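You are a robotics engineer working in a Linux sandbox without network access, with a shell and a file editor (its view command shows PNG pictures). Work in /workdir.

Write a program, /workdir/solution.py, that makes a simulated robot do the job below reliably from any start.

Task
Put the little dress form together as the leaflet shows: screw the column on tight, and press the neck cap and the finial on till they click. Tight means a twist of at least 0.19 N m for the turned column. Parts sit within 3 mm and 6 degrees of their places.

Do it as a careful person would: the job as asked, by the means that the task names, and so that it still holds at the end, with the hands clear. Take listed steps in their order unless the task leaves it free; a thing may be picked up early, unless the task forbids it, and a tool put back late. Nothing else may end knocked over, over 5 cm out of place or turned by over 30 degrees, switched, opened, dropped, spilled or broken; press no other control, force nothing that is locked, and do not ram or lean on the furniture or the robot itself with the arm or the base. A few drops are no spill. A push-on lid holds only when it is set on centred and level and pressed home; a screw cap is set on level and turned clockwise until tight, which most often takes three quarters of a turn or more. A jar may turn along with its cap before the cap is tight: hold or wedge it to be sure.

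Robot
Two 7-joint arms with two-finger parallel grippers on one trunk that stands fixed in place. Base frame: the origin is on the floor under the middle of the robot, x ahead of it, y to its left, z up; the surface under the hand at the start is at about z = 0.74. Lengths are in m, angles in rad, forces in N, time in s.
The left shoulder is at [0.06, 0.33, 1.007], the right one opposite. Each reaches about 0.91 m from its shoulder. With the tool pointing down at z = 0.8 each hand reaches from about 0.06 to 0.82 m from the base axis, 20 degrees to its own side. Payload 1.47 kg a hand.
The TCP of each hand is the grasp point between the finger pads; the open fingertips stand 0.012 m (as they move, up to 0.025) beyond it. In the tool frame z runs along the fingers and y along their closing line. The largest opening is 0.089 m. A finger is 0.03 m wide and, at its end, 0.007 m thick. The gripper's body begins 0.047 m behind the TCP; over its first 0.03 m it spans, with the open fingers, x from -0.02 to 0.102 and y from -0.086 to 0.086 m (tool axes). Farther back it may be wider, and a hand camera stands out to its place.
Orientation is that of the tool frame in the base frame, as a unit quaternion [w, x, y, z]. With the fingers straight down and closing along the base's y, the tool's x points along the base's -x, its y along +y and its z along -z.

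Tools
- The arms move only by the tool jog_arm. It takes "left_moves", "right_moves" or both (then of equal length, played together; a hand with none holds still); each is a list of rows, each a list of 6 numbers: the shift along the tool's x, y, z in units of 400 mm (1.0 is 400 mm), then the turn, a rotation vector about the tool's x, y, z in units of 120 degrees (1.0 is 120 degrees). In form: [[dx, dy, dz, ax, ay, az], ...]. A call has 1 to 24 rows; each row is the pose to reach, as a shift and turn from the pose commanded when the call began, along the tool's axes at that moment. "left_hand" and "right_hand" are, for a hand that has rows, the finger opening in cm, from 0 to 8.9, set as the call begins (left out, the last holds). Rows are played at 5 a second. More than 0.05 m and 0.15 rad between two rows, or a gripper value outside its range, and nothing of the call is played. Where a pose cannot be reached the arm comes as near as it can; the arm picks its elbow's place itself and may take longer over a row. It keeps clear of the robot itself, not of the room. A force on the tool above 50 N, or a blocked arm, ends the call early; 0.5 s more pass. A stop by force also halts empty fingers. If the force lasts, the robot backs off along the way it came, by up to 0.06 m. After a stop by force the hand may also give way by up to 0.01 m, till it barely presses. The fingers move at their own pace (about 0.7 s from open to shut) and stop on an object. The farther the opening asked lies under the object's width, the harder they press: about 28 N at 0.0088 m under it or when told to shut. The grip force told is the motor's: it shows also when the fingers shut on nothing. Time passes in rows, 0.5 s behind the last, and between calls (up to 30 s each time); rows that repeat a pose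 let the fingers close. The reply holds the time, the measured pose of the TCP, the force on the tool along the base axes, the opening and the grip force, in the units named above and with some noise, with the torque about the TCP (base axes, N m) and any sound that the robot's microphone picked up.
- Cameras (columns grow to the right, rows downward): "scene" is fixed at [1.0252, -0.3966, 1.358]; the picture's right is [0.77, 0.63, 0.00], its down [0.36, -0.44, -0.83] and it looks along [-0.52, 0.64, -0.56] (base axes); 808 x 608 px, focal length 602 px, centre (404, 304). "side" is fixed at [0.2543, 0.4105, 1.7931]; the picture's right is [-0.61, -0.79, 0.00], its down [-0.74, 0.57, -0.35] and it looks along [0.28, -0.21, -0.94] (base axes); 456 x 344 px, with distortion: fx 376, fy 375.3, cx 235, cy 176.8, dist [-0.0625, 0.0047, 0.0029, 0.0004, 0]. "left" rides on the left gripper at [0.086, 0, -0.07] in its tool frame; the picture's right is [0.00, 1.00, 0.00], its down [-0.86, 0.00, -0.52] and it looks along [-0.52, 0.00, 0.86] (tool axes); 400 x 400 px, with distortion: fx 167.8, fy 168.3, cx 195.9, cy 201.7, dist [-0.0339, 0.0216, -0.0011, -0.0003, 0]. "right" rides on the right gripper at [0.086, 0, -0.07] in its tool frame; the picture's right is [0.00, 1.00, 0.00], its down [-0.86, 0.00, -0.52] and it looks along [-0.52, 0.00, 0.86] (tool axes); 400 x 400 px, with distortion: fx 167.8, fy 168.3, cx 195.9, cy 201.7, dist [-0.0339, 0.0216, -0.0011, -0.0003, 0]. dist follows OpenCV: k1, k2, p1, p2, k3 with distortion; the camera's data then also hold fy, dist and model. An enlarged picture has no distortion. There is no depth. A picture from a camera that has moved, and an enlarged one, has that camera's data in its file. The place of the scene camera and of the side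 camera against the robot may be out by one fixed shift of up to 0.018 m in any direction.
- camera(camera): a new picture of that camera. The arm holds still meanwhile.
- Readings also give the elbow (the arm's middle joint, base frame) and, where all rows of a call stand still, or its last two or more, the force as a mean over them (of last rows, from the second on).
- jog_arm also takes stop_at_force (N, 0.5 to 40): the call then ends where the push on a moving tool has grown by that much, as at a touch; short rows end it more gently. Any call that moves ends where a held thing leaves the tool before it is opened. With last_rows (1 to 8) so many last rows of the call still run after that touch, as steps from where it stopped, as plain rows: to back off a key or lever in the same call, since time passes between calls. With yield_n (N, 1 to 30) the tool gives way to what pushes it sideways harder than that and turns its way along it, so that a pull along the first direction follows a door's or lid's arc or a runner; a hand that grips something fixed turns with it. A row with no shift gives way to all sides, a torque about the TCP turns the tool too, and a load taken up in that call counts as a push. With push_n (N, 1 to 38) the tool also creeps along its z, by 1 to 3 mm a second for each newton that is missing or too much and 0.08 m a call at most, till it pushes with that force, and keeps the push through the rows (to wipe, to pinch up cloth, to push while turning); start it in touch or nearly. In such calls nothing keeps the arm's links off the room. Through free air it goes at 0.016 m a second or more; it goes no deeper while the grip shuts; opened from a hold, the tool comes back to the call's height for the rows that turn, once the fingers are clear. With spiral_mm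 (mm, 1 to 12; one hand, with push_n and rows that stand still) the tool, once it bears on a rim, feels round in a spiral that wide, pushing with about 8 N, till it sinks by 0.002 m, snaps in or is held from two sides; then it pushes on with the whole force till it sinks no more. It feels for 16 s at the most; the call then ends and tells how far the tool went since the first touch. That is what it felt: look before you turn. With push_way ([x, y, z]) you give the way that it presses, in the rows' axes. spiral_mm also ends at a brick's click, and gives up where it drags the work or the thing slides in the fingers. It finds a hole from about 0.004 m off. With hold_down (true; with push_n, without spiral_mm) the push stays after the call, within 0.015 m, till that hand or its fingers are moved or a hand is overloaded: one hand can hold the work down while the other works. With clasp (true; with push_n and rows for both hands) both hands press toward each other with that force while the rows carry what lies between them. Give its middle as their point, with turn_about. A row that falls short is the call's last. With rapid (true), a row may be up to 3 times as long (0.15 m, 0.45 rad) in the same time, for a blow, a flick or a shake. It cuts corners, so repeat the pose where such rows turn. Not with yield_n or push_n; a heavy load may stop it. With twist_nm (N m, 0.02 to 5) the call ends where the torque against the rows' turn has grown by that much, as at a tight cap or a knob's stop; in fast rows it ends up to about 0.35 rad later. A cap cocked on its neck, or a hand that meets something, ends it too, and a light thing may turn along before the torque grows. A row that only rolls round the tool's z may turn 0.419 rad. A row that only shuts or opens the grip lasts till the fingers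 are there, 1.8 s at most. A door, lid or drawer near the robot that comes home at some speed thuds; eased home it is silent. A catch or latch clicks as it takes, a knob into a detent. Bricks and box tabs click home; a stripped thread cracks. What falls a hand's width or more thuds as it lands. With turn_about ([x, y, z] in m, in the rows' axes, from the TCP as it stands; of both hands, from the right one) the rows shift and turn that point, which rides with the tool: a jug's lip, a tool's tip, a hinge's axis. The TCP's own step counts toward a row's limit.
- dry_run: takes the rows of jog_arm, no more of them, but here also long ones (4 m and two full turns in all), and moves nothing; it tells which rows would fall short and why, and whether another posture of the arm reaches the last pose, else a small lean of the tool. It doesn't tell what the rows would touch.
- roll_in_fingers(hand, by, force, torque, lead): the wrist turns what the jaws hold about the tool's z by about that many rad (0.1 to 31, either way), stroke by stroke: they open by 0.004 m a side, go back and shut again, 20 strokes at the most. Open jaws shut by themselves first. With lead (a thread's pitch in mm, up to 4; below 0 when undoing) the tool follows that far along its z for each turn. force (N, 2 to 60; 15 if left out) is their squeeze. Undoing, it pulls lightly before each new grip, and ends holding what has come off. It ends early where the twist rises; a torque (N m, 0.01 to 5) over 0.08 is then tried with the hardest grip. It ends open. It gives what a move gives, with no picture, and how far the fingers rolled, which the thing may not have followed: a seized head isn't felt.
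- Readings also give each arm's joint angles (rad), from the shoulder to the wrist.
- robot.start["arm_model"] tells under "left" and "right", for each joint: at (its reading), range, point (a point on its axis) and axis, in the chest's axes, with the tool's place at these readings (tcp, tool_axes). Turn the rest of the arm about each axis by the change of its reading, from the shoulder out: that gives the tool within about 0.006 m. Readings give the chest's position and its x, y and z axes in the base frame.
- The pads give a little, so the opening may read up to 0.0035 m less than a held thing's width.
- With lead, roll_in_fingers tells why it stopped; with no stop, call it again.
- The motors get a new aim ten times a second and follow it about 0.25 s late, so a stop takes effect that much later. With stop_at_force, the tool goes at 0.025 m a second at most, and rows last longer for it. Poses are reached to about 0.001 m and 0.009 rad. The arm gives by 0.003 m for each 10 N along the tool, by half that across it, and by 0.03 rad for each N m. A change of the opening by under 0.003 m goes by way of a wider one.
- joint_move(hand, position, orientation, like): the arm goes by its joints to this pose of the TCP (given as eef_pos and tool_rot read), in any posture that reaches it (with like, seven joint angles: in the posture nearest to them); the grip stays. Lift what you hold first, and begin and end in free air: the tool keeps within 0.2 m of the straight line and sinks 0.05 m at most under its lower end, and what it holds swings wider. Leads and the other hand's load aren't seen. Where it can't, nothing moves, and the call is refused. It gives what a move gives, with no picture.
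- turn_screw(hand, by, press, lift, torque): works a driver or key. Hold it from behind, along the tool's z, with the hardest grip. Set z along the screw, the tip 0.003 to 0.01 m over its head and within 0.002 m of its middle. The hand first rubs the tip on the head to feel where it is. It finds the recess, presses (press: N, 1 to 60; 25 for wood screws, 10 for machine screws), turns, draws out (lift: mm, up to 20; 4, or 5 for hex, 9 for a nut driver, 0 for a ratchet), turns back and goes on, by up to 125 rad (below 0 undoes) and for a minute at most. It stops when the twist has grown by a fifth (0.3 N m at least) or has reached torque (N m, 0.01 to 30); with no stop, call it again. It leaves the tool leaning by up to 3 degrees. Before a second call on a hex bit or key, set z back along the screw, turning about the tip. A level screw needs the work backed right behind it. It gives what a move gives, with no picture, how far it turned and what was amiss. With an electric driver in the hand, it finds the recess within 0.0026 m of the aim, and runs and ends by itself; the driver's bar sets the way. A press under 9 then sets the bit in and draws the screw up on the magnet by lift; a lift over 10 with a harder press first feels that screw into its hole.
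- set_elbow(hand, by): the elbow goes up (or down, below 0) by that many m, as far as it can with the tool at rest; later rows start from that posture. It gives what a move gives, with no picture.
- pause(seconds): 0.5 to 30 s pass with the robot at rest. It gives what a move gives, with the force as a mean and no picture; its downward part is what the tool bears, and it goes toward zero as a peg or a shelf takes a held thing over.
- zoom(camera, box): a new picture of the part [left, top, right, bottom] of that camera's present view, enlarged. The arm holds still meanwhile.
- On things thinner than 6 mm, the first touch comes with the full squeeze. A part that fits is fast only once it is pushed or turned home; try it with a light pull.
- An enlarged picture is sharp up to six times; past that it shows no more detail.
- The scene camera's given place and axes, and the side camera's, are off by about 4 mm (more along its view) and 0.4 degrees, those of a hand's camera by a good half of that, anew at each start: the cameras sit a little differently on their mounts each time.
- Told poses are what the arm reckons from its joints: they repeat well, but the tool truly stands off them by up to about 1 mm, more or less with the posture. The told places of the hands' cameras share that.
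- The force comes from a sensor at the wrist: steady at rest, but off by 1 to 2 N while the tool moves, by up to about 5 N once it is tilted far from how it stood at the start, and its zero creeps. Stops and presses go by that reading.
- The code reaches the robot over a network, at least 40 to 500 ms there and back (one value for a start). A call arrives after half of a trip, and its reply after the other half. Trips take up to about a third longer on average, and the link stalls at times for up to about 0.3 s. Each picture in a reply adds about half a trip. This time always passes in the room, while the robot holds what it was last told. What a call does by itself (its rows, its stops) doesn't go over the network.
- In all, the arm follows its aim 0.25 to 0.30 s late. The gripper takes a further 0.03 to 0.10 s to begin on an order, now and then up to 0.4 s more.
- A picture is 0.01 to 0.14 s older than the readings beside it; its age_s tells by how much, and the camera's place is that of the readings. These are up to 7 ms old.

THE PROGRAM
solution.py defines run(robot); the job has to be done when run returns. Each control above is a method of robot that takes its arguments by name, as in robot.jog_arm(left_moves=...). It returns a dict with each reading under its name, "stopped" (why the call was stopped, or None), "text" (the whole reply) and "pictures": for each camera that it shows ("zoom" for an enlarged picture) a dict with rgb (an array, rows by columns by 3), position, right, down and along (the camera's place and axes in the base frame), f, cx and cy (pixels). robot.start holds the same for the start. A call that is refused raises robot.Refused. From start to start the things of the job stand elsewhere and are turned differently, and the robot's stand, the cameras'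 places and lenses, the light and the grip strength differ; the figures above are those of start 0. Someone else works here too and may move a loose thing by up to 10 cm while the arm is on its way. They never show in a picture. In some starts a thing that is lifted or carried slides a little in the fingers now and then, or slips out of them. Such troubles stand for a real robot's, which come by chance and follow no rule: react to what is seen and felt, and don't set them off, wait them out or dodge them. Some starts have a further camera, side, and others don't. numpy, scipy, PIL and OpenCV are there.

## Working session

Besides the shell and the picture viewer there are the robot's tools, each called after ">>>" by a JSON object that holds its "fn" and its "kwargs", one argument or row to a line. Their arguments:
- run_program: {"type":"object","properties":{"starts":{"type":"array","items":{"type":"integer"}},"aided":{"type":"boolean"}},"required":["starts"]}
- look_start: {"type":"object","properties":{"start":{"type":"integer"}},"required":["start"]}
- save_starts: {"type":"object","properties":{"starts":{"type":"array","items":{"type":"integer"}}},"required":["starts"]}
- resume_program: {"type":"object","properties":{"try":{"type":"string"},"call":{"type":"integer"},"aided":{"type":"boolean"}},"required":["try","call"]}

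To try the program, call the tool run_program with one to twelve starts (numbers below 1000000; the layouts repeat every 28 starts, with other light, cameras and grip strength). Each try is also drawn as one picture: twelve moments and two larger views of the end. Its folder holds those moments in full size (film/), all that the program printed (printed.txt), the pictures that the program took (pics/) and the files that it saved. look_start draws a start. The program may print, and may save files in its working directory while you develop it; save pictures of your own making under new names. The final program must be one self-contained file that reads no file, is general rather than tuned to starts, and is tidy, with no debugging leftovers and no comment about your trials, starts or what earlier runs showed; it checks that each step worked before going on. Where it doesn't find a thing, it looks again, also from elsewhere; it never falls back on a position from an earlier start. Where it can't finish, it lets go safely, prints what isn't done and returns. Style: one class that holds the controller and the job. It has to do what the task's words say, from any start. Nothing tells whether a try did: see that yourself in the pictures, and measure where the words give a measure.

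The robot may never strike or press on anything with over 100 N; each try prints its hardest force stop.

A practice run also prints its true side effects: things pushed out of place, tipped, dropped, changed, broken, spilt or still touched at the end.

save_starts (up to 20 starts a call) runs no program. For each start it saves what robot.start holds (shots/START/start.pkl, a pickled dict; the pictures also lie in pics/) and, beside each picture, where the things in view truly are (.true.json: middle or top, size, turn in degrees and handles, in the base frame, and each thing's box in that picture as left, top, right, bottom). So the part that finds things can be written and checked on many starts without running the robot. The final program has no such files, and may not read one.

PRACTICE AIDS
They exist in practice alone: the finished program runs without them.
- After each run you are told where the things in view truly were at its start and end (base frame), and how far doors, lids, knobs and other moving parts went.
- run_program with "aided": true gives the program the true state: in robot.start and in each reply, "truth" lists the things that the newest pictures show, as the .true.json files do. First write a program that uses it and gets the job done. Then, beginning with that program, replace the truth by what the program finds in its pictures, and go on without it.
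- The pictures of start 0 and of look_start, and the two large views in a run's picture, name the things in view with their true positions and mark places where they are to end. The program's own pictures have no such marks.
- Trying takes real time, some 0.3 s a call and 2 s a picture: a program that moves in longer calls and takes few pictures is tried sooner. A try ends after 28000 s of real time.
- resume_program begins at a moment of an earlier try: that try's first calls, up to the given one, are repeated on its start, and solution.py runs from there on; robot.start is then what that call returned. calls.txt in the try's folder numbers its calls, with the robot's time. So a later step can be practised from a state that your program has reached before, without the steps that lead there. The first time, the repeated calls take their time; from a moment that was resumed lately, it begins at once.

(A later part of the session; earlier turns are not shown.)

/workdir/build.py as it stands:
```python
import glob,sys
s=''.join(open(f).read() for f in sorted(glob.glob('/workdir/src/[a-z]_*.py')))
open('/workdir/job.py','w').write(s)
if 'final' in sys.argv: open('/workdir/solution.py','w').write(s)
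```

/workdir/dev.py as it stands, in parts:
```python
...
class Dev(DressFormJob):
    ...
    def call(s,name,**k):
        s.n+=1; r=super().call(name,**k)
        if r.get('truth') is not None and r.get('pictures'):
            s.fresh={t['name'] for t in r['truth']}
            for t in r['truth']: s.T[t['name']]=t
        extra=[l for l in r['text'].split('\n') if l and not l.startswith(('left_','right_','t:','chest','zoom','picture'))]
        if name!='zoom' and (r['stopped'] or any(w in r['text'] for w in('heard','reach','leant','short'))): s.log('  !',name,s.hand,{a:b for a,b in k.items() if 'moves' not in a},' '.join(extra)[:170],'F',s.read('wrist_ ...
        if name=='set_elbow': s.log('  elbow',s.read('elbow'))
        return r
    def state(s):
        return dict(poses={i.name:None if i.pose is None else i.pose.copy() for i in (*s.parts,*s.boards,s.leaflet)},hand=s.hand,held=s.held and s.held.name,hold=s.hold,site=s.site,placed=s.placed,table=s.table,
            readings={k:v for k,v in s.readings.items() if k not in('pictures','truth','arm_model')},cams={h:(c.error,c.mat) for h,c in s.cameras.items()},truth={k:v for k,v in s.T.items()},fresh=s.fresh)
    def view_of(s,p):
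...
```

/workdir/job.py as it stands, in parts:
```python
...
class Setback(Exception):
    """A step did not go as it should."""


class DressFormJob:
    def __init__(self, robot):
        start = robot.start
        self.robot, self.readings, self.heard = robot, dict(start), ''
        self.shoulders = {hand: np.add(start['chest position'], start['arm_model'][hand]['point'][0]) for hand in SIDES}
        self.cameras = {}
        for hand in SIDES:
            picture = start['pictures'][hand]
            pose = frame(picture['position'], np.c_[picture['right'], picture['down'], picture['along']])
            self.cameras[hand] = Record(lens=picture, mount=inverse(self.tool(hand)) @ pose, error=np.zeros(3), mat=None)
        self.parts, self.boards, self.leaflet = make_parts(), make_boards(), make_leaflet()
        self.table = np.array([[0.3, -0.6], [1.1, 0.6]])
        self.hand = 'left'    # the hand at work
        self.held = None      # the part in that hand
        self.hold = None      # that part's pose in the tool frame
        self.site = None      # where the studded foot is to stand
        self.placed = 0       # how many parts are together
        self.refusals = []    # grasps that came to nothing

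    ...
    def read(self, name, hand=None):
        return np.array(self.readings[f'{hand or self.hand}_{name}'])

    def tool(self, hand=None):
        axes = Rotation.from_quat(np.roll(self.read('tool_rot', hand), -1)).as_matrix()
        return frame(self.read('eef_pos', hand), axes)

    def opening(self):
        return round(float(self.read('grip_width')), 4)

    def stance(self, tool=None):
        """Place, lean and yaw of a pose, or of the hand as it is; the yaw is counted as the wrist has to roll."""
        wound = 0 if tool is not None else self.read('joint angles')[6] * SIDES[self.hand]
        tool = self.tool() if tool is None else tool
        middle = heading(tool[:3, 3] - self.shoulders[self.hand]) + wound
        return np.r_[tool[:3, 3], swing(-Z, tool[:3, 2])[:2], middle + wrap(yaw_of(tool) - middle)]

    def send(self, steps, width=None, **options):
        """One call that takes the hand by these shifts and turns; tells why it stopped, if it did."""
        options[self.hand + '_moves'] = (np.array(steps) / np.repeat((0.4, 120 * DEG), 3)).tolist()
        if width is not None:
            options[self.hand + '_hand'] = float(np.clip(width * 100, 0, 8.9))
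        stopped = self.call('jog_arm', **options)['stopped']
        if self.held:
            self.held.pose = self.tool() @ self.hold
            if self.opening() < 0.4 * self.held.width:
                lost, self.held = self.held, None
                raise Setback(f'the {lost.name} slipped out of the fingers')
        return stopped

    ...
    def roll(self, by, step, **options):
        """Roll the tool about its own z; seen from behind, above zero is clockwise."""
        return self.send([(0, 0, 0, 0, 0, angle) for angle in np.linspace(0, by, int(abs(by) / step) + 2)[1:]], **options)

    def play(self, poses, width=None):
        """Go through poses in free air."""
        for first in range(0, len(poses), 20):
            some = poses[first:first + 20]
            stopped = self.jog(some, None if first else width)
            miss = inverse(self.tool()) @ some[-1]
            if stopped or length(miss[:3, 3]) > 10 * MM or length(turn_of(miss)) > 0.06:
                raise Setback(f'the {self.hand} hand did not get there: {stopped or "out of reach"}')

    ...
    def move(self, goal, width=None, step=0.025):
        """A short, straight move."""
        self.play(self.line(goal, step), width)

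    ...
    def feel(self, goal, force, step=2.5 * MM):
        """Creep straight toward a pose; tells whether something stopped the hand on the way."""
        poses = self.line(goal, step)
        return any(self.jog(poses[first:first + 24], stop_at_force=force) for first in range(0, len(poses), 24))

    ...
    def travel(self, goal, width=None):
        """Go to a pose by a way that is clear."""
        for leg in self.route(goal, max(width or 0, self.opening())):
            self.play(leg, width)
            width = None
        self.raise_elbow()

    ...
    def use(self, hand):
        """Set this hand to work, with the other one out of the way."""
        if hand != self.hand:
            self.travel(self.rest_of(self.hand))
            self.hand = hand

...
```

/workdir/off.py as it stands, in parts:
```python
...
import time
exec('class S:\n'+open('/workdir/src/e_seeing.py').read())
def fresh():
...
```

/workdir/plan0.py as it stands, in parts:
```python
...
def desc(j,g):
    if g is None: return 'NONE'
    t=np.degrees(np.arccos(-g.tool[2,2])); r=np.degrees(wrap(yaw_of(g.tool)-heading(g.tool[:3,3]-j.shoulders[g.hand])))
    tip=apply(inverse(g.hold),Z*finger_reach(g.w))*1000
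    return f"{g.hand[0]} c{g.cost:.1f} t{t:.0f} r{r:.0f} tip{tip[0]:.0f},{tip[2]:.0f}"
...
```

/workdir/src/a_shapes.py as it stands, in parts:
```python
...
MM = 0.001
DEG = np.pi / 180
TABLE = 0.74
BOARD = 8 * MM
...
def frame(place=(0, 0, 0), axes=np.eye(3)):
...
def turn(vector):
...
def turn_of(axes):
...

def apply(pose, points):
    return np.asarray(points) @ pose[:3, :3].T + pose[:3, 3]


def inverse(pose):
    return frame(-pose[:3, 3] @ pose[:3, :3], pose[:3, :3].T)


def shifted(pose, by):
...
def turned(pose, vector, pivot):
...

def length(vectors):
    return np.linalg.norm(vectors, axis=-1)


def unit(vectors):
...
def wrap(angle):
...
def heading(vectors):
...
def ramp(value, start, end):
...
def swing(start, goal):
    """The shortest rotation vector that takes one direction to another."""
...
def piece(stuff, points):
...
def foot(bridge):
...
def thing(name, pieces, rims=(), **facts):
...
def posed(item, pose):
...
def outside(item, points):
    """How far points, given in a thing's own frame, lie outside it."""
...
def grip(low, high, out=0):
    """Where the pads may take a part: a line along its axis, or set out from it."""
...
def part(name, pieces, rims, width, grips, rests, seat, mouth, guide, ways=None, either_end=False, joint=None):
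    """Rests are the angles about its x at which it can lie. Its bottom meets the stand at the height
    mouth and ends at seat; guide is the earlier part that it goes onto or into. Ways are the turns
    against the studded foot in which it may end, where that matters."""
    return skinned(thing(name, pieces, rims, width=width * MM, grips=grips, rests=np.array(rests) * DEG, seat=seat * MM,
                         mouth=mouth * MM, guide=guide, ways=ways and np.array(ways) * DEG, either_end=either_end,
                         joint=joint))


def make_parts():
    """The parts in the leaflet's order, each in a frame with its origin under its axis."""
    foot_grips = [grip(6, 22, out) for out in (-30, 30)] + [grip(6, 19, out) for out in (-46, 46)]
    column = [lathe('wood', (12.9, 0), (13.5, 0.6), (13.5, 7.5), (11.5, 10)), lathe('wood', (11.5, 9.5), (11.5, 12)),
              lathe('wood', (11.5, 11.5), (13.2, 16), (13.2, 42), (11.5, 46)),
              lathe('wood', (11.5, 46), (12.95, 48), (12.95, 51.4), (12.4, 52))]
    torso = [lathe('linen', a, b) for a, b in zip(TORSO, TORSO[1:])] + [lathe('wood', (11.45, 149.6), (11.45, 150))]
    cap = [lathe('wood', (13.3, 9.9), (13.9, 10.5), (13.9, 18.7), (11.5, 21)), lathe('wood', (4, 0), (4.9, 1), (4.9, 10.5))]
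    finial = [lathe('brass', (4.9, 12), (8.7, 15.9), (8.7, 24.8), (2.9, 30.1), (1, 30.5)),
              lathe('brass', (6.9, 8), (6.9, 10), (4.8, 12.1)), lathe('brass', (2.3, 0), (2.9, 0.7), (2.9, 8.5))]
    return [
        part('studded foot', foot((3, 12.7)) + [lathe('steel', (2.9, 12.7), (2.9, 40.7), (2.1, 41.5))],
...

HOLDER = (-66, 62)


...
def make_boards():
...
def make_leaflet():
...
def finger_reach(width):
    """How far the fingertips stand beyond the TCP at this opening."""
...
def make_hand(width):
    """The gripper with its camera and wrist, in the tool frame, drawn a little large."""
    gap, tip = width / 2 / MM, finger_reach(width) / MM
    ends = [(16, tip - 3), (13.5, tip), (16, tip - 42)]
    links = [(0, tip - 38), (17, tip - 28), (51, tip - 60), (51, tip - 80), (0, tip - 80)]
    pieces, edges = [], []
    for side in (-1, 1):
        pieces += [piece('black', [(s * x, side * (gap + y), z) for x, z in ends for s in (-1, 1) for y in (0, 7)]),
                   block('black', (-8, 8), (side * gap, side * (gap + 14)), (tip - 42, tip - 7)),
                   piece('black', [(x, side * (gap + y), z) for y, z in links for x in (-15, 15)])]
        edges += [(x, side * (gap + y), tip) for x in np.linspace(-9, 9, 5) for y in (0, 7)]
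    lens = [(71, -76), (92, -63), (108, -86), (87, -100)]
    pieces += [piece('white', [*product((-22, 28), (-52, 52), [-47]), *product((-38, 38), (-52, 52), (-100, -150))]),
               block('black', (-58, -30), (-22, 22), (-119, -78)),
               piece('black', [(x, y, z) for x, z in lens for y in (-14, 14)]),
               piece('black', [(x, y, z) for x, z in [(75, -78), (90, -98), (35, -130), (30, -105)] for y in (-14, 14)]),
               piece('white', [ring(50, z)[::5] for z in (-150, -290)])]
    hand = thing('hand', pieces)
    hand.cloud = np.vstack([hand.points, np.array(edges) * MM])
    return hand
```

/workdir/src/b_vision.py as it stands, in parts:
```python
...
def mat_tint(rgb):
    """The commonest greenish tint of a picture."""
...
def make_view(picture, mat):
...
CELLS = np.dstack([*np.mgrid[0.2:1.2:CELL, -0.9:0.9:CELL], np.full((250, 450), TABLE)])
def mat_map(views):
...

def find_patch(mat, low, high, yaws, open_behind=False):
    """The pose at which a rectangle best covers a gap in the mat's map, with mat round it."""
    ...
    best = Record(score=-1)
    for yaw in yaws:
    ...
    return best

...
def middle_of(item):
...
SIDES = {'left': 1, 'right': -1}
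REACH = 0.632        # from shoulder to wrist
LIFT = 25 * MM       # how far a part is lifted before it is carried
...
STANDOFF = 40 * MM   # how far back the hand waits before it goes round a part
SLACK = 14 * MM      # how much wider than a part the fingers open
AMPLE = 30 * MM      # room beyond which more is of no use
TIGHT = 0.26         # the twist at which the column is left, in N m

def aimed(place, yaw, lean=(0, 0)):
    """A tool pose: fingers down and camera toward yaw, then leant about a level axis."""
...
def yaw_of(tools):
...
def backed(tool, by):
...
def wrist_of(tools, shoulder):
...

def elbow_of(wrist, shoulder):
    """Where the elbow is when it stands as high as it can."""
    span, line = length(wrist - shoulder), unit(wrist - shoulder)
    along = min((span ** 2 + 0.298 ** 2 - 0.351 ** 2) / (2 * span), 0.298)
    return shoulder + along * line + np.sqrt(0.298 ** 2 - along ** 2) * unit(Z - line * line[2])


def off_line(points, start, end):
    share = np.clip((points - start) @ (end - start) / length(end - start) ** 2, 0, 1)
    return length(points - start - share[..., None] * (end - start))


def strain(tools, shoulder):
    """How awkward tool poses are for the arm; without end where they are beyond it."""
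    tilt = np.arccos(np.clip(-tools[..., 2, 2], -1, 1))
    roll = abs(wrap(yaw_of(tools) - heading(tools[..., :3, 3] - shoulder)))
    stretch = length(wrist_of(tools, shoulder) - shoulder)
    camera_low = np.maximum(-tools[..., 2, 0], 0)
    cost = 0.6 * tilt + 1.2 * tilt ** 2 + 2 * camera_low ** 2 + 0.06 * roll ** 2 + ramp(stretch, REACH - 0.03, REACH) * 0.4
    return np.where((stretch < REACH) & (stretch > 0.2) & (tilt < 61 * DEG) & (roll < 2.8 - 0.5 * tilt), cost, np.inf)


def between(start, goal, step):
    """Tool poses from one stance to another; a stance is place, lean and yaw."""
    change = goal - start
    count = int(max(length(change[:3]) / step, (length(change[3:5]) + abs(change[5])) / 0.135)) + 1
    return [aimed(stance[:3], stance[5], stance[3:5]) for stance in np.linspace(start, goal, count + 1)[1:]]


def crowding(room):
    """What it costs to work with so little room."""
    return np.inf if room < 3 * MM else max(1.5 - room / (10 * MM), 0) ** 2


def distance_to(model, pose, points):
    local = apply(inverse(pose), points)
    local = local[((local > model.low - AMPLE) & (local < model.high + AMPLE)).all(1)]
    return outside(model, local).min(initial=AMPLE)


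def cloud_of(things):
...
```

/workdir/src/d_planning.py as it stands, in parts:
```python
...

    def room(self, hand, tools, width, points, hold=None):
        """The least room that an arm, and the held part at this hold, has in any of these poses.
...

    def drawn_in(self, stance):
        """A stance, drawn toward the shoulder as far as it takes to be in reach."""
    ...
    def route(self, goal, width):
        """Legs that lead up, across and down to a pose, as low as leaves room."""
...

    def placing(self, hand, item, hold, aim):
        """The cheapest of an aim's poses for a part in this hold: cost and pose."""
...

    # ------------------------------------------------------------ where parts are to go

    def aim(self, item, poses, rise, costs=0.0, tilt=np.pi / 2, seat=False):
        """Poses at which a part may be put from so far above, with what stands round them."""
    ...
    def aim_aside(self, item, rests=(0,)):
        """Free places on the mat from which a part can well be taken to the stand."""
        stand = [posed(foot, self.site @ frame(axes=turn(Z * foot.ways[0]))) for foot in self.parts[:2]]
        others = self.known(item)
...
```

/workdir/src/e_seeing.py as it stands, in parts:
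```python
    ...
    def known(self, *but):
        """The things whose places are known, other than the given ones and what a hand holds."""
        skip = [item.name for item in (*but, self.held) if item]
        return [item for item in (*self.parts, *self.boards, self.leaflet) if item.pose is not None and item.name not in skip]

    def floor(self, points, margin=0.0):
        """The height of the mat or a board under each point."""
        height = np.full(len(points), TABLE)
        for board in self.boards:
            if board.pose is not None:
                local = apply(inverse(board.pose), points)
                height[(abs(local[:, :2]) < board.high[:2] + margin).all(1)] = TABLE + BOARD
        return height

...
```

```bash
cd /workdir && grep -h "heard" runs/013_start11/log.txt | cut -c1-260 | head -12; grep -h "roll" runs/013_start11/log.txt | cut -c1-150 | head -40; cp -r src tmp/src_v1
```

```text
249 t445   ! jog_arm left {} left joints allow a turn about the tool's z of: [2.967, -2.967] heard: thud stopped in row 9 (left hand): the held thing left the tool; the commanded pose is now the meas F [-2.4 -1.8  0.1]
411 t781   ! jog_arm right {'stop_at_force': 18} right joints allow a turn about the tool's z of: [2.793, -3.316] heard: snap F [-0.6 -0.9 11. ]
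440 t826   ! jog_arm right {'stop_at_force': 4} right joints allow a turn about the tool's z of: [3.142, -2.967] heard: snap stopped in row 7 (right hand): the force on the tool changed by as much as was asked; the com F [ 0.2 -0.7  0.2]
44 t61 plan stufoo left seat c1.1 tilt0 roll-37 tip [30.0 0.0 6.0] cpu2
47 t92 plan stufoo left seat c1.1 tilt0 roll-37 tip [30.0 0.0 6.0] cpu2
71 t128 plan crofoo left seat c1.0 tilt0 roll55 tip [-30.0 0.0 6.0] cpu2
75 t134 plan crofoo left seat c1.0 tilt0 roll55 tip [-30.0 0.0 6.0] cpu2
103 t175 plan braros left seat c2.9 tilt0 roll-6 tip [0.0 0.0 3.5] cpu12
107 t192 plan braros left seat c2.7 tilt0 roll-3 tip [0.0 0.0 3.5] cpu11
132 t237 plan turcol left seat c0.5 tilt0 roll-5 tip [0.0 0.0 20.0] cpu1
135 t243 plan turcol left seat c0.5 tilt0 roll-4 tip [0.0 0.0 20.0] cpu1
160 t281   roll 2.60 {'push_n': 8, 'twist_nm': 0.1} z822.9 xy [458.2 27.0] T 0.02 F [-3.6 -0.2  8.2] w26.6
163 t288   roll -5.00 {} z818.8 xy [457.5 27.1] T 0.01 F [-0.9 -0.5  0.2] w36.3
165 t295   roll 5.00 {'push_n': 8, 'twist_nm': 0.1} z818.3 xy [458.8 27.1] T 0.04 F [-2.3  0.7  7. ] w26.6
168 t301   roll -5.00 {} z817.2 xy [457.9 27.5] T 0.02 F [-0.4 -0.5 -0.1] w36.6
170 t307   roll 5.00 {'push_n': 8, 'twist_nm': 0.1} z816.3 xy [458.6 27.0] T 0.02 F [-2.1  0.6  9.2] w26.6
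173 t314   roll -5.00 {} z816.6 xy [458.2 27.5] T -0.01 F [ 0.1 -0.2  0.2] w36.3
175 t320   roll 5.00 {'push_n': 8, 'twist_nm': 0.1} z815.8 xy [458.3 27.1] T 0.03 F [-2.4  0.9  9.5] w26.6
178 t326   roll -5.00 {} z815.8 xy [457.8 27.8] T 0.0 F [-0.6 -0.3  0.3] w36.3
180 t333   roll 5.00 {'push_n': 8, 'twist_nm': 0.1} z814.6 xy [458.0 26.7] T 0.03 F [-1.3  0.6  7.7] w26.6
183 t339   roll -5.00 {} z815.5 xy [458.3 28.4] T -0.01 F [-0.1 -0.3  0. ] w36.6
185 t344   roll 5.00 {'push_n': 8, 'twist_nm': 0.1} z815.0 xy [459.0 26.2] T -0.01 F [-0.6 -0.2  0. ] w26.6
186 t346   roll 0.08 {'push_n': 15} z814.9 xy [461.0 24.9] T 0.14 F [-3.5  2.  15. ] w26.6
187 t347   roll 0.08 {'push_n': 15} z814.0 xy [461.3 24.7] T 0.1 F [-1.6  0.4 12.5] w26.6
188 t349   roll 0.08 {'push_n': 15} z813.5 xy [461.4 24.5] T 0.19 F [-2.   0.8 14.6] w26.3
189 t350   roll 0.08 {'push_n': 15} z813.2 xy [461.4 24.0] T 0.2 F [-2.3  1.6 14.8] w26.3
190 t352   roll 0.08 {'push_n': 15} z813.0 xy [461.4 23.8] T 0.24 F [-2.4  1.1 14.7] w26.3
191 t353   roll 0.08 {'push_n': 15} z812.7 xy [461.5 23.7] T 0.31 F [-2.2 -0.6 14.6] w26.6
192 t354   roll -0.03 {'push_n': 1} z812.7 xy [461.0 24.1] T -0.04 F [ 0.8 -1.6  5.6] w26.6
195 t358 plan stepol left seat c0.5 tilt0 roll-1 tip [0.0 0.0 61.0] cpu2
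198 t365 plan stepol left seat c0.5 tilt2 roll-8 tip [0.0 0.0 41.0] cpu3
230 t412 plan brasle left seat c1.1 tilt0 roll-2 tip [0.0 0.0 12.8] cpu3
234 t422 plan brasle left seat c0.7 tilt0 roll-6 tip [0.0 0.0 5.7] cpu1
252 t450 plan brasle left seat c0.7 tilt0 roll-0 tip [0.0 0.0 5.7] cpu2
290 t506 plan brasle left seat c5.7 tilt32 roll-28 tip [3.8 0.0 8.4] cpu13
296 t528 plan brasle left seat c5.4 tilt32 roll-29 tip [3.8 0.0 8.4] cpu12
312 t565 plan brasle left seat c4.1 tilt60 roll-30 tip [0.5 0.0 10.9] cpu68
315 t599 plan brasle left seat c0.7 tilt0 roll-6 tip [0.0 0.0 5.7] cpu2
321 t610 plan brasle left seat c0.7 tilt0 roll-6 tip [0.0 0.0 5.7] cpu1
324 t614 plan brasle left seat c4.7 tilt60 roll-30 tip [-7.4 0.0 4.6] cpu14
352 t676 plan lintor right seat c1.1 tilt0 roll-31 tip [0.0 0.0 136.5] cpu1
357 t690 plan lintor right seat c0.9 tilt0 roll-24 tip [0.0 0.0 136.5] cpu1
384 t737 plan neccap right seat c1.1 tilt0 roll-3 tip [0.0 0.0 6.6] cpu1
```

```bash
cd /workdir && python - <<'E'
import re
def sub(f,a,b,n=1):
    s=open(f).read(); assert s.count(a)>=1,(f,a); open(f,'w').write(s.replace(a,b) if n==0 else s.replace(a,b,n))
A='src/a_shapes.py'; B='src/b_vision.py'
sub(A,'''def apply(pose, points):
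    return np.asarray(points) @ pose[:3, :3].T + pose[:3, 3]


def inverse(pose):
    return frame(-pose[:3, 3] @ pose[:3, :3], pose[:3, :3].T)
''','''def apply(pose, points):
    return np.asarray(points) @ pose[:3, :3].T + pose[:3, 3]


def inverse(poses):
    return np.linalg.inv(poses)
''')
sub(A,'''def length(vectors):
    return np.linalg.norm(vectors, axis=-1)
''','''def spun(pose, angle):
    """A pose, turned about its own z."""
    return pose @ frame(axes=turn(Z * angle))


def length(vectors):
    return np.sqrt(np.einsum('...k,...k', vectors, vectors))
''')
sub(A,'''either_end=either_end,
                         joint=joint))''','''either_end=either_end,
                         joint=joint, holds={}))''')
sub(A,'''    foot_grips = [grip(6, 22, out) for out in (-30, 30)] + [grip(6, 19, out) for out in (-46, 46)]
''','''    foot_grips = [grip(6, top, side * out) for out, top in ((30, 22), (46, 19), (64, 15)) for side in (-1, 1)]
''')
sub(A,'''HOLDER = (-66, 62)
''','''def make_cross(studded, crossing):
    """The two feet, put together."""
    across = [piece('wood', solid.points[:, (1, 0, 2)] / MM) for solid in crossing.pieces]
    return thing('feet', studded.pieces + across)


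HOLDER = (-66, 62)
''')
sub(A,'''    hand.cloud = np.vstack([hand.points, np.array(edges) * MM])
    return hand
''','''    hand.points = np.vstack([hand.points, np.array(edges) * MM])
    return hand


def make_forearm(wrist, elbow):
    ball = unit(np.array([way for way in product((-1.0, 0, 1), repeat=3) if any(way)])) * 60
    return posed(thing('forearm', [piece('white', [ball + wrist / MM, ball + elbow / MM])]), frame())
''')
s=open(B).read(); i=s.index('def elbow_of')
s=s[:i]+'''def elbow_of(wrist, shoulder):
    """Where the elbow is when it stands as high as it can."""
    span, line = length(wrist - shoulder)[..., None], unit(wrist - shoulder)
    along = np.clip((span ** 2 + 0.298 ** 2 - 0.351 ** 2) / (2 * span), -0.298, 0.298)
    return shoulder + along * line + np.sqrt(0.298 ** 2 - along ** 2) * unit(Z - line * line[..., 2:])


def off_line(points, start, end):
    share = np.clip((points - start) @ (end - start) / length(end - start) ** 2, 0, 1)
    return length(points - start - share[..., None] * (end - start))


def strain(tools, shoulder, leave=0):
    """How awkward tool poses are for the arm; without end beyond its limits, which a leave of 1 draws wider."""
    tilt = np.arccos(np.clip(-tools[..., 2, 2], -1, 1))
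    roll = abs(wrap(yaw_of(tools) - heading(tools[..., :3, 3] - shoulder)))
    stretch = length(wrist_of(tools, shoulder) - shoulder)
    camera_low = np.maximum(-tools[..., 2, 0], 0)
    cost = 0.6 * tilt + 1.2 * tilt ** 2 + 2 * camera_low ** 2 + 0.06 * roll ** 2 + ramp(stretch, REACH - 0.03, REACH) * 0.4
    within = (stretch < REACH + 6 * MM * leave) & (stretch > 0.2) & (tilt < (61 + 7 * leave) * DEG)
    return np.where(within & (roll < 2.7 - 0.5 * tilt + 0.15 * leave), cost, np.inf)


def between(start, goal, step):
    """Tool poses from one stance to another; a stance is place, lean and yaw."""
    change = goal - start
    count = int(max(length(change[:3]) / step, (length(change[3:5]) + abs(change[5])) / 0.135)) + 1
    return [aimed(stance[:3], stance[5], stance[3:5]) for stance in np.linspace(start, goal, count + 1)[1:]]


def crowding(room, leave=0):
    """What it costs to work with so little room."""
    return np.where(room < (3 - 4 * leave) * MM, np.inf, np.maximum(1.5 - room / (10 * MM), 0) ** 2)


def distance_to(model, poses, points):
    """How near a model comes to the points in any of these poses."""
    least = AMPLE
    for back in inverse(np.array(poses)):
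        local = apply(back, points)
        local = local[((local > model.low - least) & (local < model.high + least)).all(1)]
        least = outside(model, local).min(initial=least)
        if least <= 0:
            break
    return least


def cloud_of(things):
    return np.vstack([np.empty((0, 3)), *(apply(item.pose, item.cloud) for item in things)])


def holds_on(item, pitch):
    """Tool poses in a part's frame, closing along its y at this pitch, and what each costs for its small grip."""
    if pitch not in item.holds:
        axes, tip, tools, costs = turn(Y * pitch) @ np.diag([-1, 1, -1]), finger_reach(item.width), [], []
        for line, aside, depth in product(item.grips, (0, -5, 5, -10, 10), (-4, -1, 1, 2.5, 4, 6, 8, 11, 15, 20)):
            middle = line.mean(0)
            tool = frame(middle - axes @ (aside * MM, 0, tip - depth * MM), axes)
            x, _, z = ((line - tool[:3, 3]) @ axes).T
            inside = np.minimum(14.8 * MM - abs(x), tip - 1.1 * MM - z)
            pad = ramp(inside, 0, 1.5 * MM).mean() * length(line[-1] - line[0])
            if pad > 3 * MM and distance_to(make_hand(item.width + 5 * MM), [tool], item.cloud) > 1.2 * MM:
                lever = abs(middle[0]) / 0.1 + 0.3 * (middle[0] * axes[0, 0] > 0)
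                tools.append(tool)
                costs.append(8 * MM / pad + abs(aside) / 25 + abs(depth) / 80 + lever)
        item.holds[pitch] = np.reshape(tools, (-1, 4, 4)), np.array(costs)
    return item.holds[pitch]


def grasps_on(item, cants):
    """All grasps from above: tool pose, hold, cost, and a number for the tool's attitude.

    Cant is a tilt across the pads that the part gives way to.
    """
    poses = [item.pose, item.pose @ turned(frame(), X * np.pi, item.centre)][:1 + item.either_end]
    spins = (0, np.pi) if 'foot' in item.name else heading(item.pose[2]) + np.arange(24) * 15 * DEG
    found = [(np.empty((0, 4, 4)), np.empty((0, 4, 4)), [], [])]
    for pose, spin in product(poses, spins):
        base, own = spun(pose, spin), spun(frame(), 0 if item.ways is None else spin)
        for pitch, cant in product(np.arange(-180, 180, 7.5) * DEG, cants):
            if base[2, :3] @ (np.sin(pitch) * np.cos(cant), -np.sin(cant), np.cos(pitch) * np.cos(cant)) > 0.48:
                holds, costs = holds_on(item, pitch)
                axis = base[:3, :3] @ (np.cos(pitch), 0, -np.sin(pitch))
                tools = turned(base, axis * cant, apply(pose, item.grips[0].mean(0) * Z)) @ holds
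                costs = costs + 3 * abs(cant) + 2 * tools[:, 2, 1] ** 2
                found.append((tools, inverse(own @ holds), costs, np.full(len(costs), len(found))))
    return map(np.concatenate, zip(*found))
'''
s=s.replace("TIGHT = 0.26 ","TIGHT = 0.25 ")
open(B,'w').write(s)
E
cat > src/c_moving.py <<'E'


# ---------------------------------------------------------------- the job

class Setback(Exception):
    """A step did not go as it should."""


class DressFormJob:

    def __init__(self, robot):
        start = robot.start
        self.robot, self.readings, self.heard = robot, dict(start), ''
        self.shoulders = {hand: np.add(start['chest position'], start['arm_model'][hand]['point'][0]) for hand in SIDES}
        self.cameras = {}
        for hand in SIDES:
            picture = start['pictures'][hand]
            pose = frame(picture['position'], np.c_[picture['right'], picture['down'], picture['along']])
            self.cameras[hand] = Record(lens=picture, mount=inverse(self.tool(hand)) @ pose, mat=mat_tint(picture['rgb']))
        self.table = extent_of([make_view(camera.lens, camera.mat) for camera in self.cameras.values()])
        self.parts, self.boards, self.leaflet = make_parts(), make_boards(), make_leaflet()
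        self.cross = make_cross(*self.parts[:2])
        self.hand = 'left'    # the hand at work
        self.held = None      # the part in that hand
        self.hold = None      # that part's pose in the tool frame
        self.other_arm = []   # the other arm as things to keep clear of, while both are at the stand
        self.site = None      # where the studded foot is to stand
        self.placed = 0       # how many parts are together
        self.lost_at = None   # where a part was last before it went missing
        self.refusals = []    # grasps that came to nothing

    # ------------------------------------------------------------ readings and moves

    def call(self, name, **arguments):
        try:
            reply = getattr(self.robot, name)(**arguments)
        except self.robot.Refused as refusal:
            raise Setback(f'{name} was refused: {refusal}') from None
        self.readings.update(reply)
        self.heard += ''.join(line for line in reply['text'].splitlines() if 'heard' in line)
        return reply

    def read(self, name, hand=None):
        return np.array(self.readings[f'{hand or self.hand}_{name}'])

    def tool(self, hand=None):
        axes = Rotation.from_quat(np.roll(self.read('tool_rot', hand), -1)).as_matrix()
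        return frame(self.read('eef_pos', hand), axes)

    def opening(self):
        return round(float(self.read('grip_width')), 4)

    def other_hand(self):
        return next(hand for hand in SIDES if hand != self.hand)

    def stance(self, tool=None):
        """Place, lean and yaw of a pose, or of the hand as it is; the yaw is counted as the wrist has to roll."""
        wound = 0 if tool is not None else self.read('joint angles')[6] * SIDES[self.hand]
        tool = self.tool() if tool is None else tool
        middle = heading(tool[:3, 3] - self.shoulders[self.hand]) + wound
        return np.r_[tool[:3, 3], swing(-Z, tool[:3, 2])[:2], middle + wrap(yaw_of(tool) - middle)]

    def send(self, steps, width=None, **options):
        """One call that takes the hand by these shifts and turns; tells why it stopped, if it did."""
        options[self.hand + '_moves'] = (np.array(steps) / np.repeat((0.4, 120 * DEG), 3)).tolist()
        if width is not None:
            options[self.hand + '_hand'] = float(np.clip(width * 100, 0, 8.9))
        stopped = self.call('jog_arm', **options)['stopped']
        if self.held:
            self.held.pose = self.tool() @ self.hold
            if self.opening() < 0.4 * self.held.width:
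                lost, self.held = self.held, None
                self.lose(lost)
                raise Setback(f'the {lost.name} slipped out of the fingers')
        return stopped

    def jog(self, poses, width=None, **options):
        return self.send([np.r_[step[:3, 3], turn_of(step)] for step in inverse(self.tool()) @ np.array(poses)], width, **options)

    def roll(self, by, step=0.4, **options):
        """Roll the tool about its own z; seen from behind, above zero is clockwise."""
        return self.send([(0, 0, 0, 0, 0, angle) for angle in np.linspace(0, by, int(abs(by) / step) + 2)[1:]], **options)

    def play(self, poses, width=None):
        """Go through poses in free air, in one call, and come to rest."""
        stopped = self.jog(poses + poses[-1:] * 2, width)
        miss = inverse(self.tool()) @ poses[-1]
        if stopped or length(miss[:3, 3]) > 10 * MM or length(turn_of(miss)) > 0.06:
            raise Setback(f'the {self.hand} hand did not get there: {stopped or "out of reach"}')

    def mind_elbow(self):
        """Raise the elbow if it has sunk or swung toward a wall; tells how much room it has there."""
        shoulder, elbow = self.shoulders[self.hand], self.read('elbow')
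        highest = elbow_of(wrist_of(self.tool(), shoulder), shoulder)
        if elbow[2] < highest[2] - 0.06 or self.from_sides(elbow) < min(0.18, self.from_sides(highest) - 0.035):
            self.call('set_elbow', hand=self.hand, by=0.15)
        return self.from_sides(self.read('elbow')) - 0.08

    def sweep(self, poses, width=None):
        """Go a long way, in stretches so short that the elbow cannot stray into a wall."""
        while poses:
            leeway_left = self.mind_elbow()
            wrists = wrist_of(np.array([self.tool(), *poses]), self.shoulders[self.hand])
            count = np.clip(np.searchsorted(length(np.diff(wrists, axis=0)).cumsum(), 1.5 * leeway_left), 2, 20)
            self.play(poses[:count], width)
            poses, width = poses[count:], None

    def line(self, goal, step):
        start, end = self.stance(), self.stance(goal)
        end[5] = start[5] + wrap(end[5] - start[5])
        return between(start, end, step)

    def move(self, goal, step=0.025):
        """A short, straight move."""
        poses = self.line(goal, step)
        for first in range(0, len(poses), 20):
            self.play(poses[first:first + 20])

    def move_exactly(self, goal):
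        for _ in range(3):
            self.move(goal)
            miss = inverse(self.tool()) @ goal
            if length(miss[:3, 3]) < 0.4 * MM and length(turn_of(miss)) < 0.005:
                break

    def feel(self, goal, force, step=2.5 * MM):
        """Creep straight toward a pose; tells whether something stopped the hand on the way."""
        poses = self.line(goal, step)
        return any(self.jog(poses[first:first + 24], stop_at_force=force) for first in range(0, len(poses), 24))

    def set_fingers(self, width):
        self.send([np.zeros(6)], width)

    def travel(self, goal, width=None):
        """Go to a pose by a way that is clear."""
        for leg in self.route(goal, max(width or 0, self.opening())):
            self.sweep(leg, width)
            width = None
        if width:
            self.set_fingers(width)

    def rest_of(self, hand):
        return aimed((0.35, 0.3 * SIDES[hand], 1.09), 0)

    def use(self, hand):
        """Set this hand to work, with the other one out of the way."""
        if hand != self.hand:
            self.travel(self.rest_of(self.hand))
            self.hand = hand
E
python - <<'E'
s=open('/workdir/src/d_planning.py').read()
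a=s.index('    def room('); b=s.index('    def drawn_in')
s=s[:a]+'''    def from_sides(self, points):
        """How far points keep from the table's ends, where a wall may stand."""
        return np.minimum(points[..., 1] - self.table[0, 1], self.table[1, 1] - points[..., 1])

    def headroom(self, hand, tools, corners):
        """For each pose, the room that the arm and the tool's corners have from the walls and over the table.

        The mat and the boards are known more exactly than other things, so room over them counts threefold.
        """
        tools, shoulder = np.array(tools), self.shoulders[hand]
        points, wrist = corners @ tools[:, :3, :3].transpose(0, 2, 1) + tools[:, None, :3, 3], wrist_of(tools, shoulder)
        return np.min([3 * (points[..., 2] - self.floor(points, 4 * MM)).min(1), self.from_sides(points).min(1),
                       self.from_sides(wrist) - 0.07, self.from_sides(elbow_of(wrist, shoulder)) - 0.08], axis=0)

    def room(self, hand, tools, width, points, hold=None):
        """The least room that an arm, and the held part at this hold, has in any of these poses; things count by their points."""
        model, shoulder, tall = make_hand(round(width, 3)), self.shoulders[hand], points[points[:, 2] > TABLE + 0.1]
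        load = [] if hold is None else [apply(hold, self.held.points)]
        least = self.headroom(hand, tools, np.vstack([model.points, *load])).min()
        if least > 0:
            wrists = wrist_of(np.array(tools), shoulder)
            least = min(least, distance_to(model, tools, points),
                        *(off_line(tall, *ends).min(initial=1) - 0.07 for ends in zip(wrists, elbow_of(wrists, shoulder))))
        return min(least, distance_to(self.held, np.array(tools) @ hold, points)) if load and least > 0 else least

'''+s[b:]
a=s.index('    def placing('); b=s.index('    # ------------------------------------------------------------ where parts are to go')
s=s[:a]+'''    def placing_strain(self, hand, holds, aim, leave=0):
        """What it costs an arm to bring a part in these holds to each of an aim's poses, were nothing in the way."""
        tools = aim.poses @ inverse(holds)[..., None, :, :]
        costs = aim.costs + np.maximum(*(strain(frame(Z * up) @ tools, self.shoulders[hand], leave) for up in (0, aim.rise)))
        return np.where(-tools[..., 2, 2] < np.cos(aim.tilt * (1 + leave)), np.inf, costs)

    def placing(self, hand, item, hold, aim, leave=0):
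        """The cheapest of an aim's poses for a part in this hold: cost and pose."""
        tools, costs, best = aim.poses @ inverse(hold), self.placing_strain(hand, hold, aim, leave), (np.inf, None)
        for k in np.argsort(costs):
            if costs[k] + 0.1 >= best[0]:
                break
            ways = [([shifted(tools[k], Z * up) for up in (0, aim.rise / 2, aim.rise)], item.width + 4 * MM),
                    ([backed(tools[k], by) for by in (0, STANDOFF / 2, STANDOFF)], item.width + SLACK)]
            room = AMPLE
            for way, width in ways:
                if costs[k] + crowding(room, leave) < best[0]:
                    room = min(room, self.room(hand, way, width, aim.around), 3 * distance_to(make_hand(width), way, aim.stand))
            best = min(best, (costs[k] + crowding(room, leave), aim.poses[k]), key=lambda option: option[0])
        return best

    def grasp(self, item, aim, cants=(0,), ignore=(), hands=tuple(SIDES)):
        """The best grasp by which a part can be taken to an aim, or with no aim be held where it is; None if there is none.

        Grasps are tried in the order of the least that they may cost, which rises as their neighbours turn out crowded.
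        """
        tools, holds, costs, attitudes = grasps_on(item, cants)
        _, firsts, kinds = np.unique(holds.reshape(-1, 16).round(4) + 0.0, axis=0, return_index=True, return_inverse=True)
        around, own, lift = cloud_of(self.known(item, *ignore)), cloud_of([item]), Z * (LIFT if aim else 0)
        corners = np.vstack([make_hand(item.width + extra).points for extra in (0, SLACK)])
        best, kinds = Record(cost=np.inf), kinds.ravel()
        for hand in sorted(hands, key=lambda hand: length(self.shoulders[hand] - item.pose[:3, 3])) if len(tools) else ():
            cost = costs + np.maximum(*(strain(frame(up) @ tools, self.shoulders[hand]) for up in (0 * lift, 2 * lift)))
            cost += 0.25 * (hand != self.hand)
            for _, tool in filter(lambda refusal: refusal[0] == hand, self.refusals):
                cost += 1.5 * (length(tools[:, :3, 3] - tool[:3, 3]) < 0.03) * (abs(tools - tool).max((1, 2)) < 0.45)
            onward = self.placing_strain(hand, holds[firsts], aim).min(1) if aim else np.zeros(len(firsts))
            ceiling, sure = np.zeros(len(tools)), np.full(len(firsts), not aim)
            usable = np.isfinite(cost + onward[kinds])
            ceiling[usable] = self.headroom(hand, tools[usable], corners) if usable.any() else []
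            for _ in range(1200):
                least = cost + onward[kinds] + crowding(ceiling)
                k = least.argmin()
                if least[k] + 0.12 >= best.cost:
                    break
                way = [backed(tools[k], by) for by in (0, STANDOFF / 2, STANDOFF)]
                room = self.room(hand, [tools[k], shifted(tools[k], lift)], item.width, around)
                room = min(room, self.room(hand, way, item.width + SLACK, around)) if room > 3 * MM else room
                alike = np.flatnonzero(attitudes == attitudes[k])
                ceiling[alike] = np.minimum(ceiling[alike], room + 2 * length(tools[alike, :3, 3] - tools[k, :3, 3]))
                room = min(room, 4 * distance_to(make_hand(item.width + SLACK), way, own)) if room > 3 * MM else room
                if not sure[kinds[k]] and cost[k] + onward[kinds[k]] + crowding(room) < best.cost:
                    onward[kinds[k]], sure[kinds[k]] = self.placing(hand, item, holds[k], aim)[0], True
                total, cost[k] = cost[k] + onward[kinds[k]] + crowding(room), np.inf
                if total < best.cost:
                    best = Record(cost=total, hand=hand, tool=tools[k], hold=holds[k])
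        return best if np.isfinite(best.cost) else None

'''+s[b:]
s=s.replace("self.site @ frame(axes=turn(Z * foot.ways[0]))","spun(self.site, foot.ways[0])")
open('/workdir/src/d_planning.py','w').write(s)

s=open('/workdir/src/b_vision.py').read()
s=s.replace('''def find_patch(mat''','''def extent_of(views):
    """The lowest and highest x and y at which the mat shows."""
    shown = cv2.morphologyEx(np.uint8(mat_map(views) > 0.6), cv2.MORPH_OPEN, np.ones((9, 9)))
    return np.percentile(CELLS[shown > 0][:, :2], (0.2, 99.8), axis=0)


def find_patch(mat''')
open('/workdir/src/b_vision.py','w').write(s)

s=open('/workdir/src/e_seeing.py').read()
s=s.replace('''        return [item for item in (*self.parts, *self.boards, self.leaflet) if item.pose is not None and item.name not in skip]
''','''        things = (*self.parts, *self.boards, self.leaflet, *self.other_arm)
        return [item for item in things if item.pose is not None and item.name not in skip]

    def lose(self, item):
        self.lost_at, item.pose = middle_of(item), None
''')
s=s.replace('''        height = np.full(len(points), TABLE)
        for board in self.boards:
            if board.pose is not None:
                local = apply(inverse(board.pose), points)
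                height[(abs(local[:, :2]) < board.high[:2] + margin).all(1)] = TABLE + BOARD
''','''        height = np.full(points.shape[:-1], TABLE)
        for board in self.boards:
            if board.pose is not None:
                out = abs((points - board.pose[:3, 3]) @ board.pose[:3, :2]) - board.high[:2]
                height[np.maximum(out[..., 0], out[..., 1]) < margin] = TABLE + BOARD
''')
open('/workdir/src/e_seeing.py','w').write(s)
E
export OMP_NUM_THREADS=1 OPENBLAS_NUM_THREADS=1; sed -i 's/np.arccos(-g.tool\[2,2\])/np.arccos(min(1,-g.tool[2,2]))/' plan0.py; python build.py; python -m cProfile -s tottime plan0.py 0 3 2>&1 | head -22 | cut -c1-330
```

```text
0 near 0.35 site [0.648 0.14 ] 75  aside [] 0.4s
   foot l c1.4 t0 r72 tip-30,6 3s | foot l c1.5 t0 r83 tip30,12 3s | rose l c4.6 t12 r-39 tip-10,6 1s | colu l c0.5 t0 r5 tip0,20 0s | pole l c0.5 t0 r-3 tip0,41 2s | slee l c0.7 t0 r-4 tip0,6 1s | tors l c1.4 t8 r11 tip-1,139 1s | cap l c2.4 t23 r-0 tip-2,9 0s | fini l c1.3 t7 r-7 tip-1,13 1s
3 near 0.35 site [ 0.48  -0.028] 15  aside [] 0.4s
   foot r c1.2 t0 r-5 tip-30,6 3s | foot r c1.4 t0 r-19 tip-30,6 3s | rose l c3.5 t0 r8 tip0,3 1s | colu l c0.5 t0 r-4 tip0,20 1s | pole l c0.5 t0 r5 tip0,41 2s | slee l c0.7 t0 r3 tip0,6 1s | tors r c1.2 t0 r43 tip0,136 1s | cap r c1.6 t8 r70 tip-6,7 1s | fini r c1.0 t0 r-6 tip0,13 1s
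         4434569 function calls (4419955 primitive calls) in 28.391 seconds

   Ordered by: internal time

   ncalls  tottime  percall  cumtime  percall filename:lineno(function)
    37524    7.211    0.000    7.211    0.000 {method 'reduceat' of 'numpy.ufunc' objects}
      431    3.192    0.007    3.362    0.008 job.py:1141(floor)
    37524    2.641    0.000   11.028    0.000 job.py:159(outside)
   210385    2.262    0.000    2.262    0.000 {method 'reduce' of 'numpy.ufunc' objects}
      431    1.757    0.004    5.644    0.013 job.py:913(headroom)
    36222    1.319    0.000   14.445    0.000 job.py:705(distance_to)
     8244    1.035    0.000   17.004    0.002 job.py:721(holds_on)
      101    0.690    0.007    0.690    0.007 {method 'argsort' of 'numpy.ndarray' objects}
    44642    0.667    0.000    1.118    0.000 _linalg.py:557(inv)
    46424    0.621    0.000    0.629    0.000 job.py:40(apply)
    91072    0.360    0.000    0.884    0.000 _methods.py:117(_mean)
        2    0.356    0.178    0.794    0.397 job.py:1086(choose_site)
       18    0.345    0.019   17.935    0.996 job.py:739(grasps_on)
```

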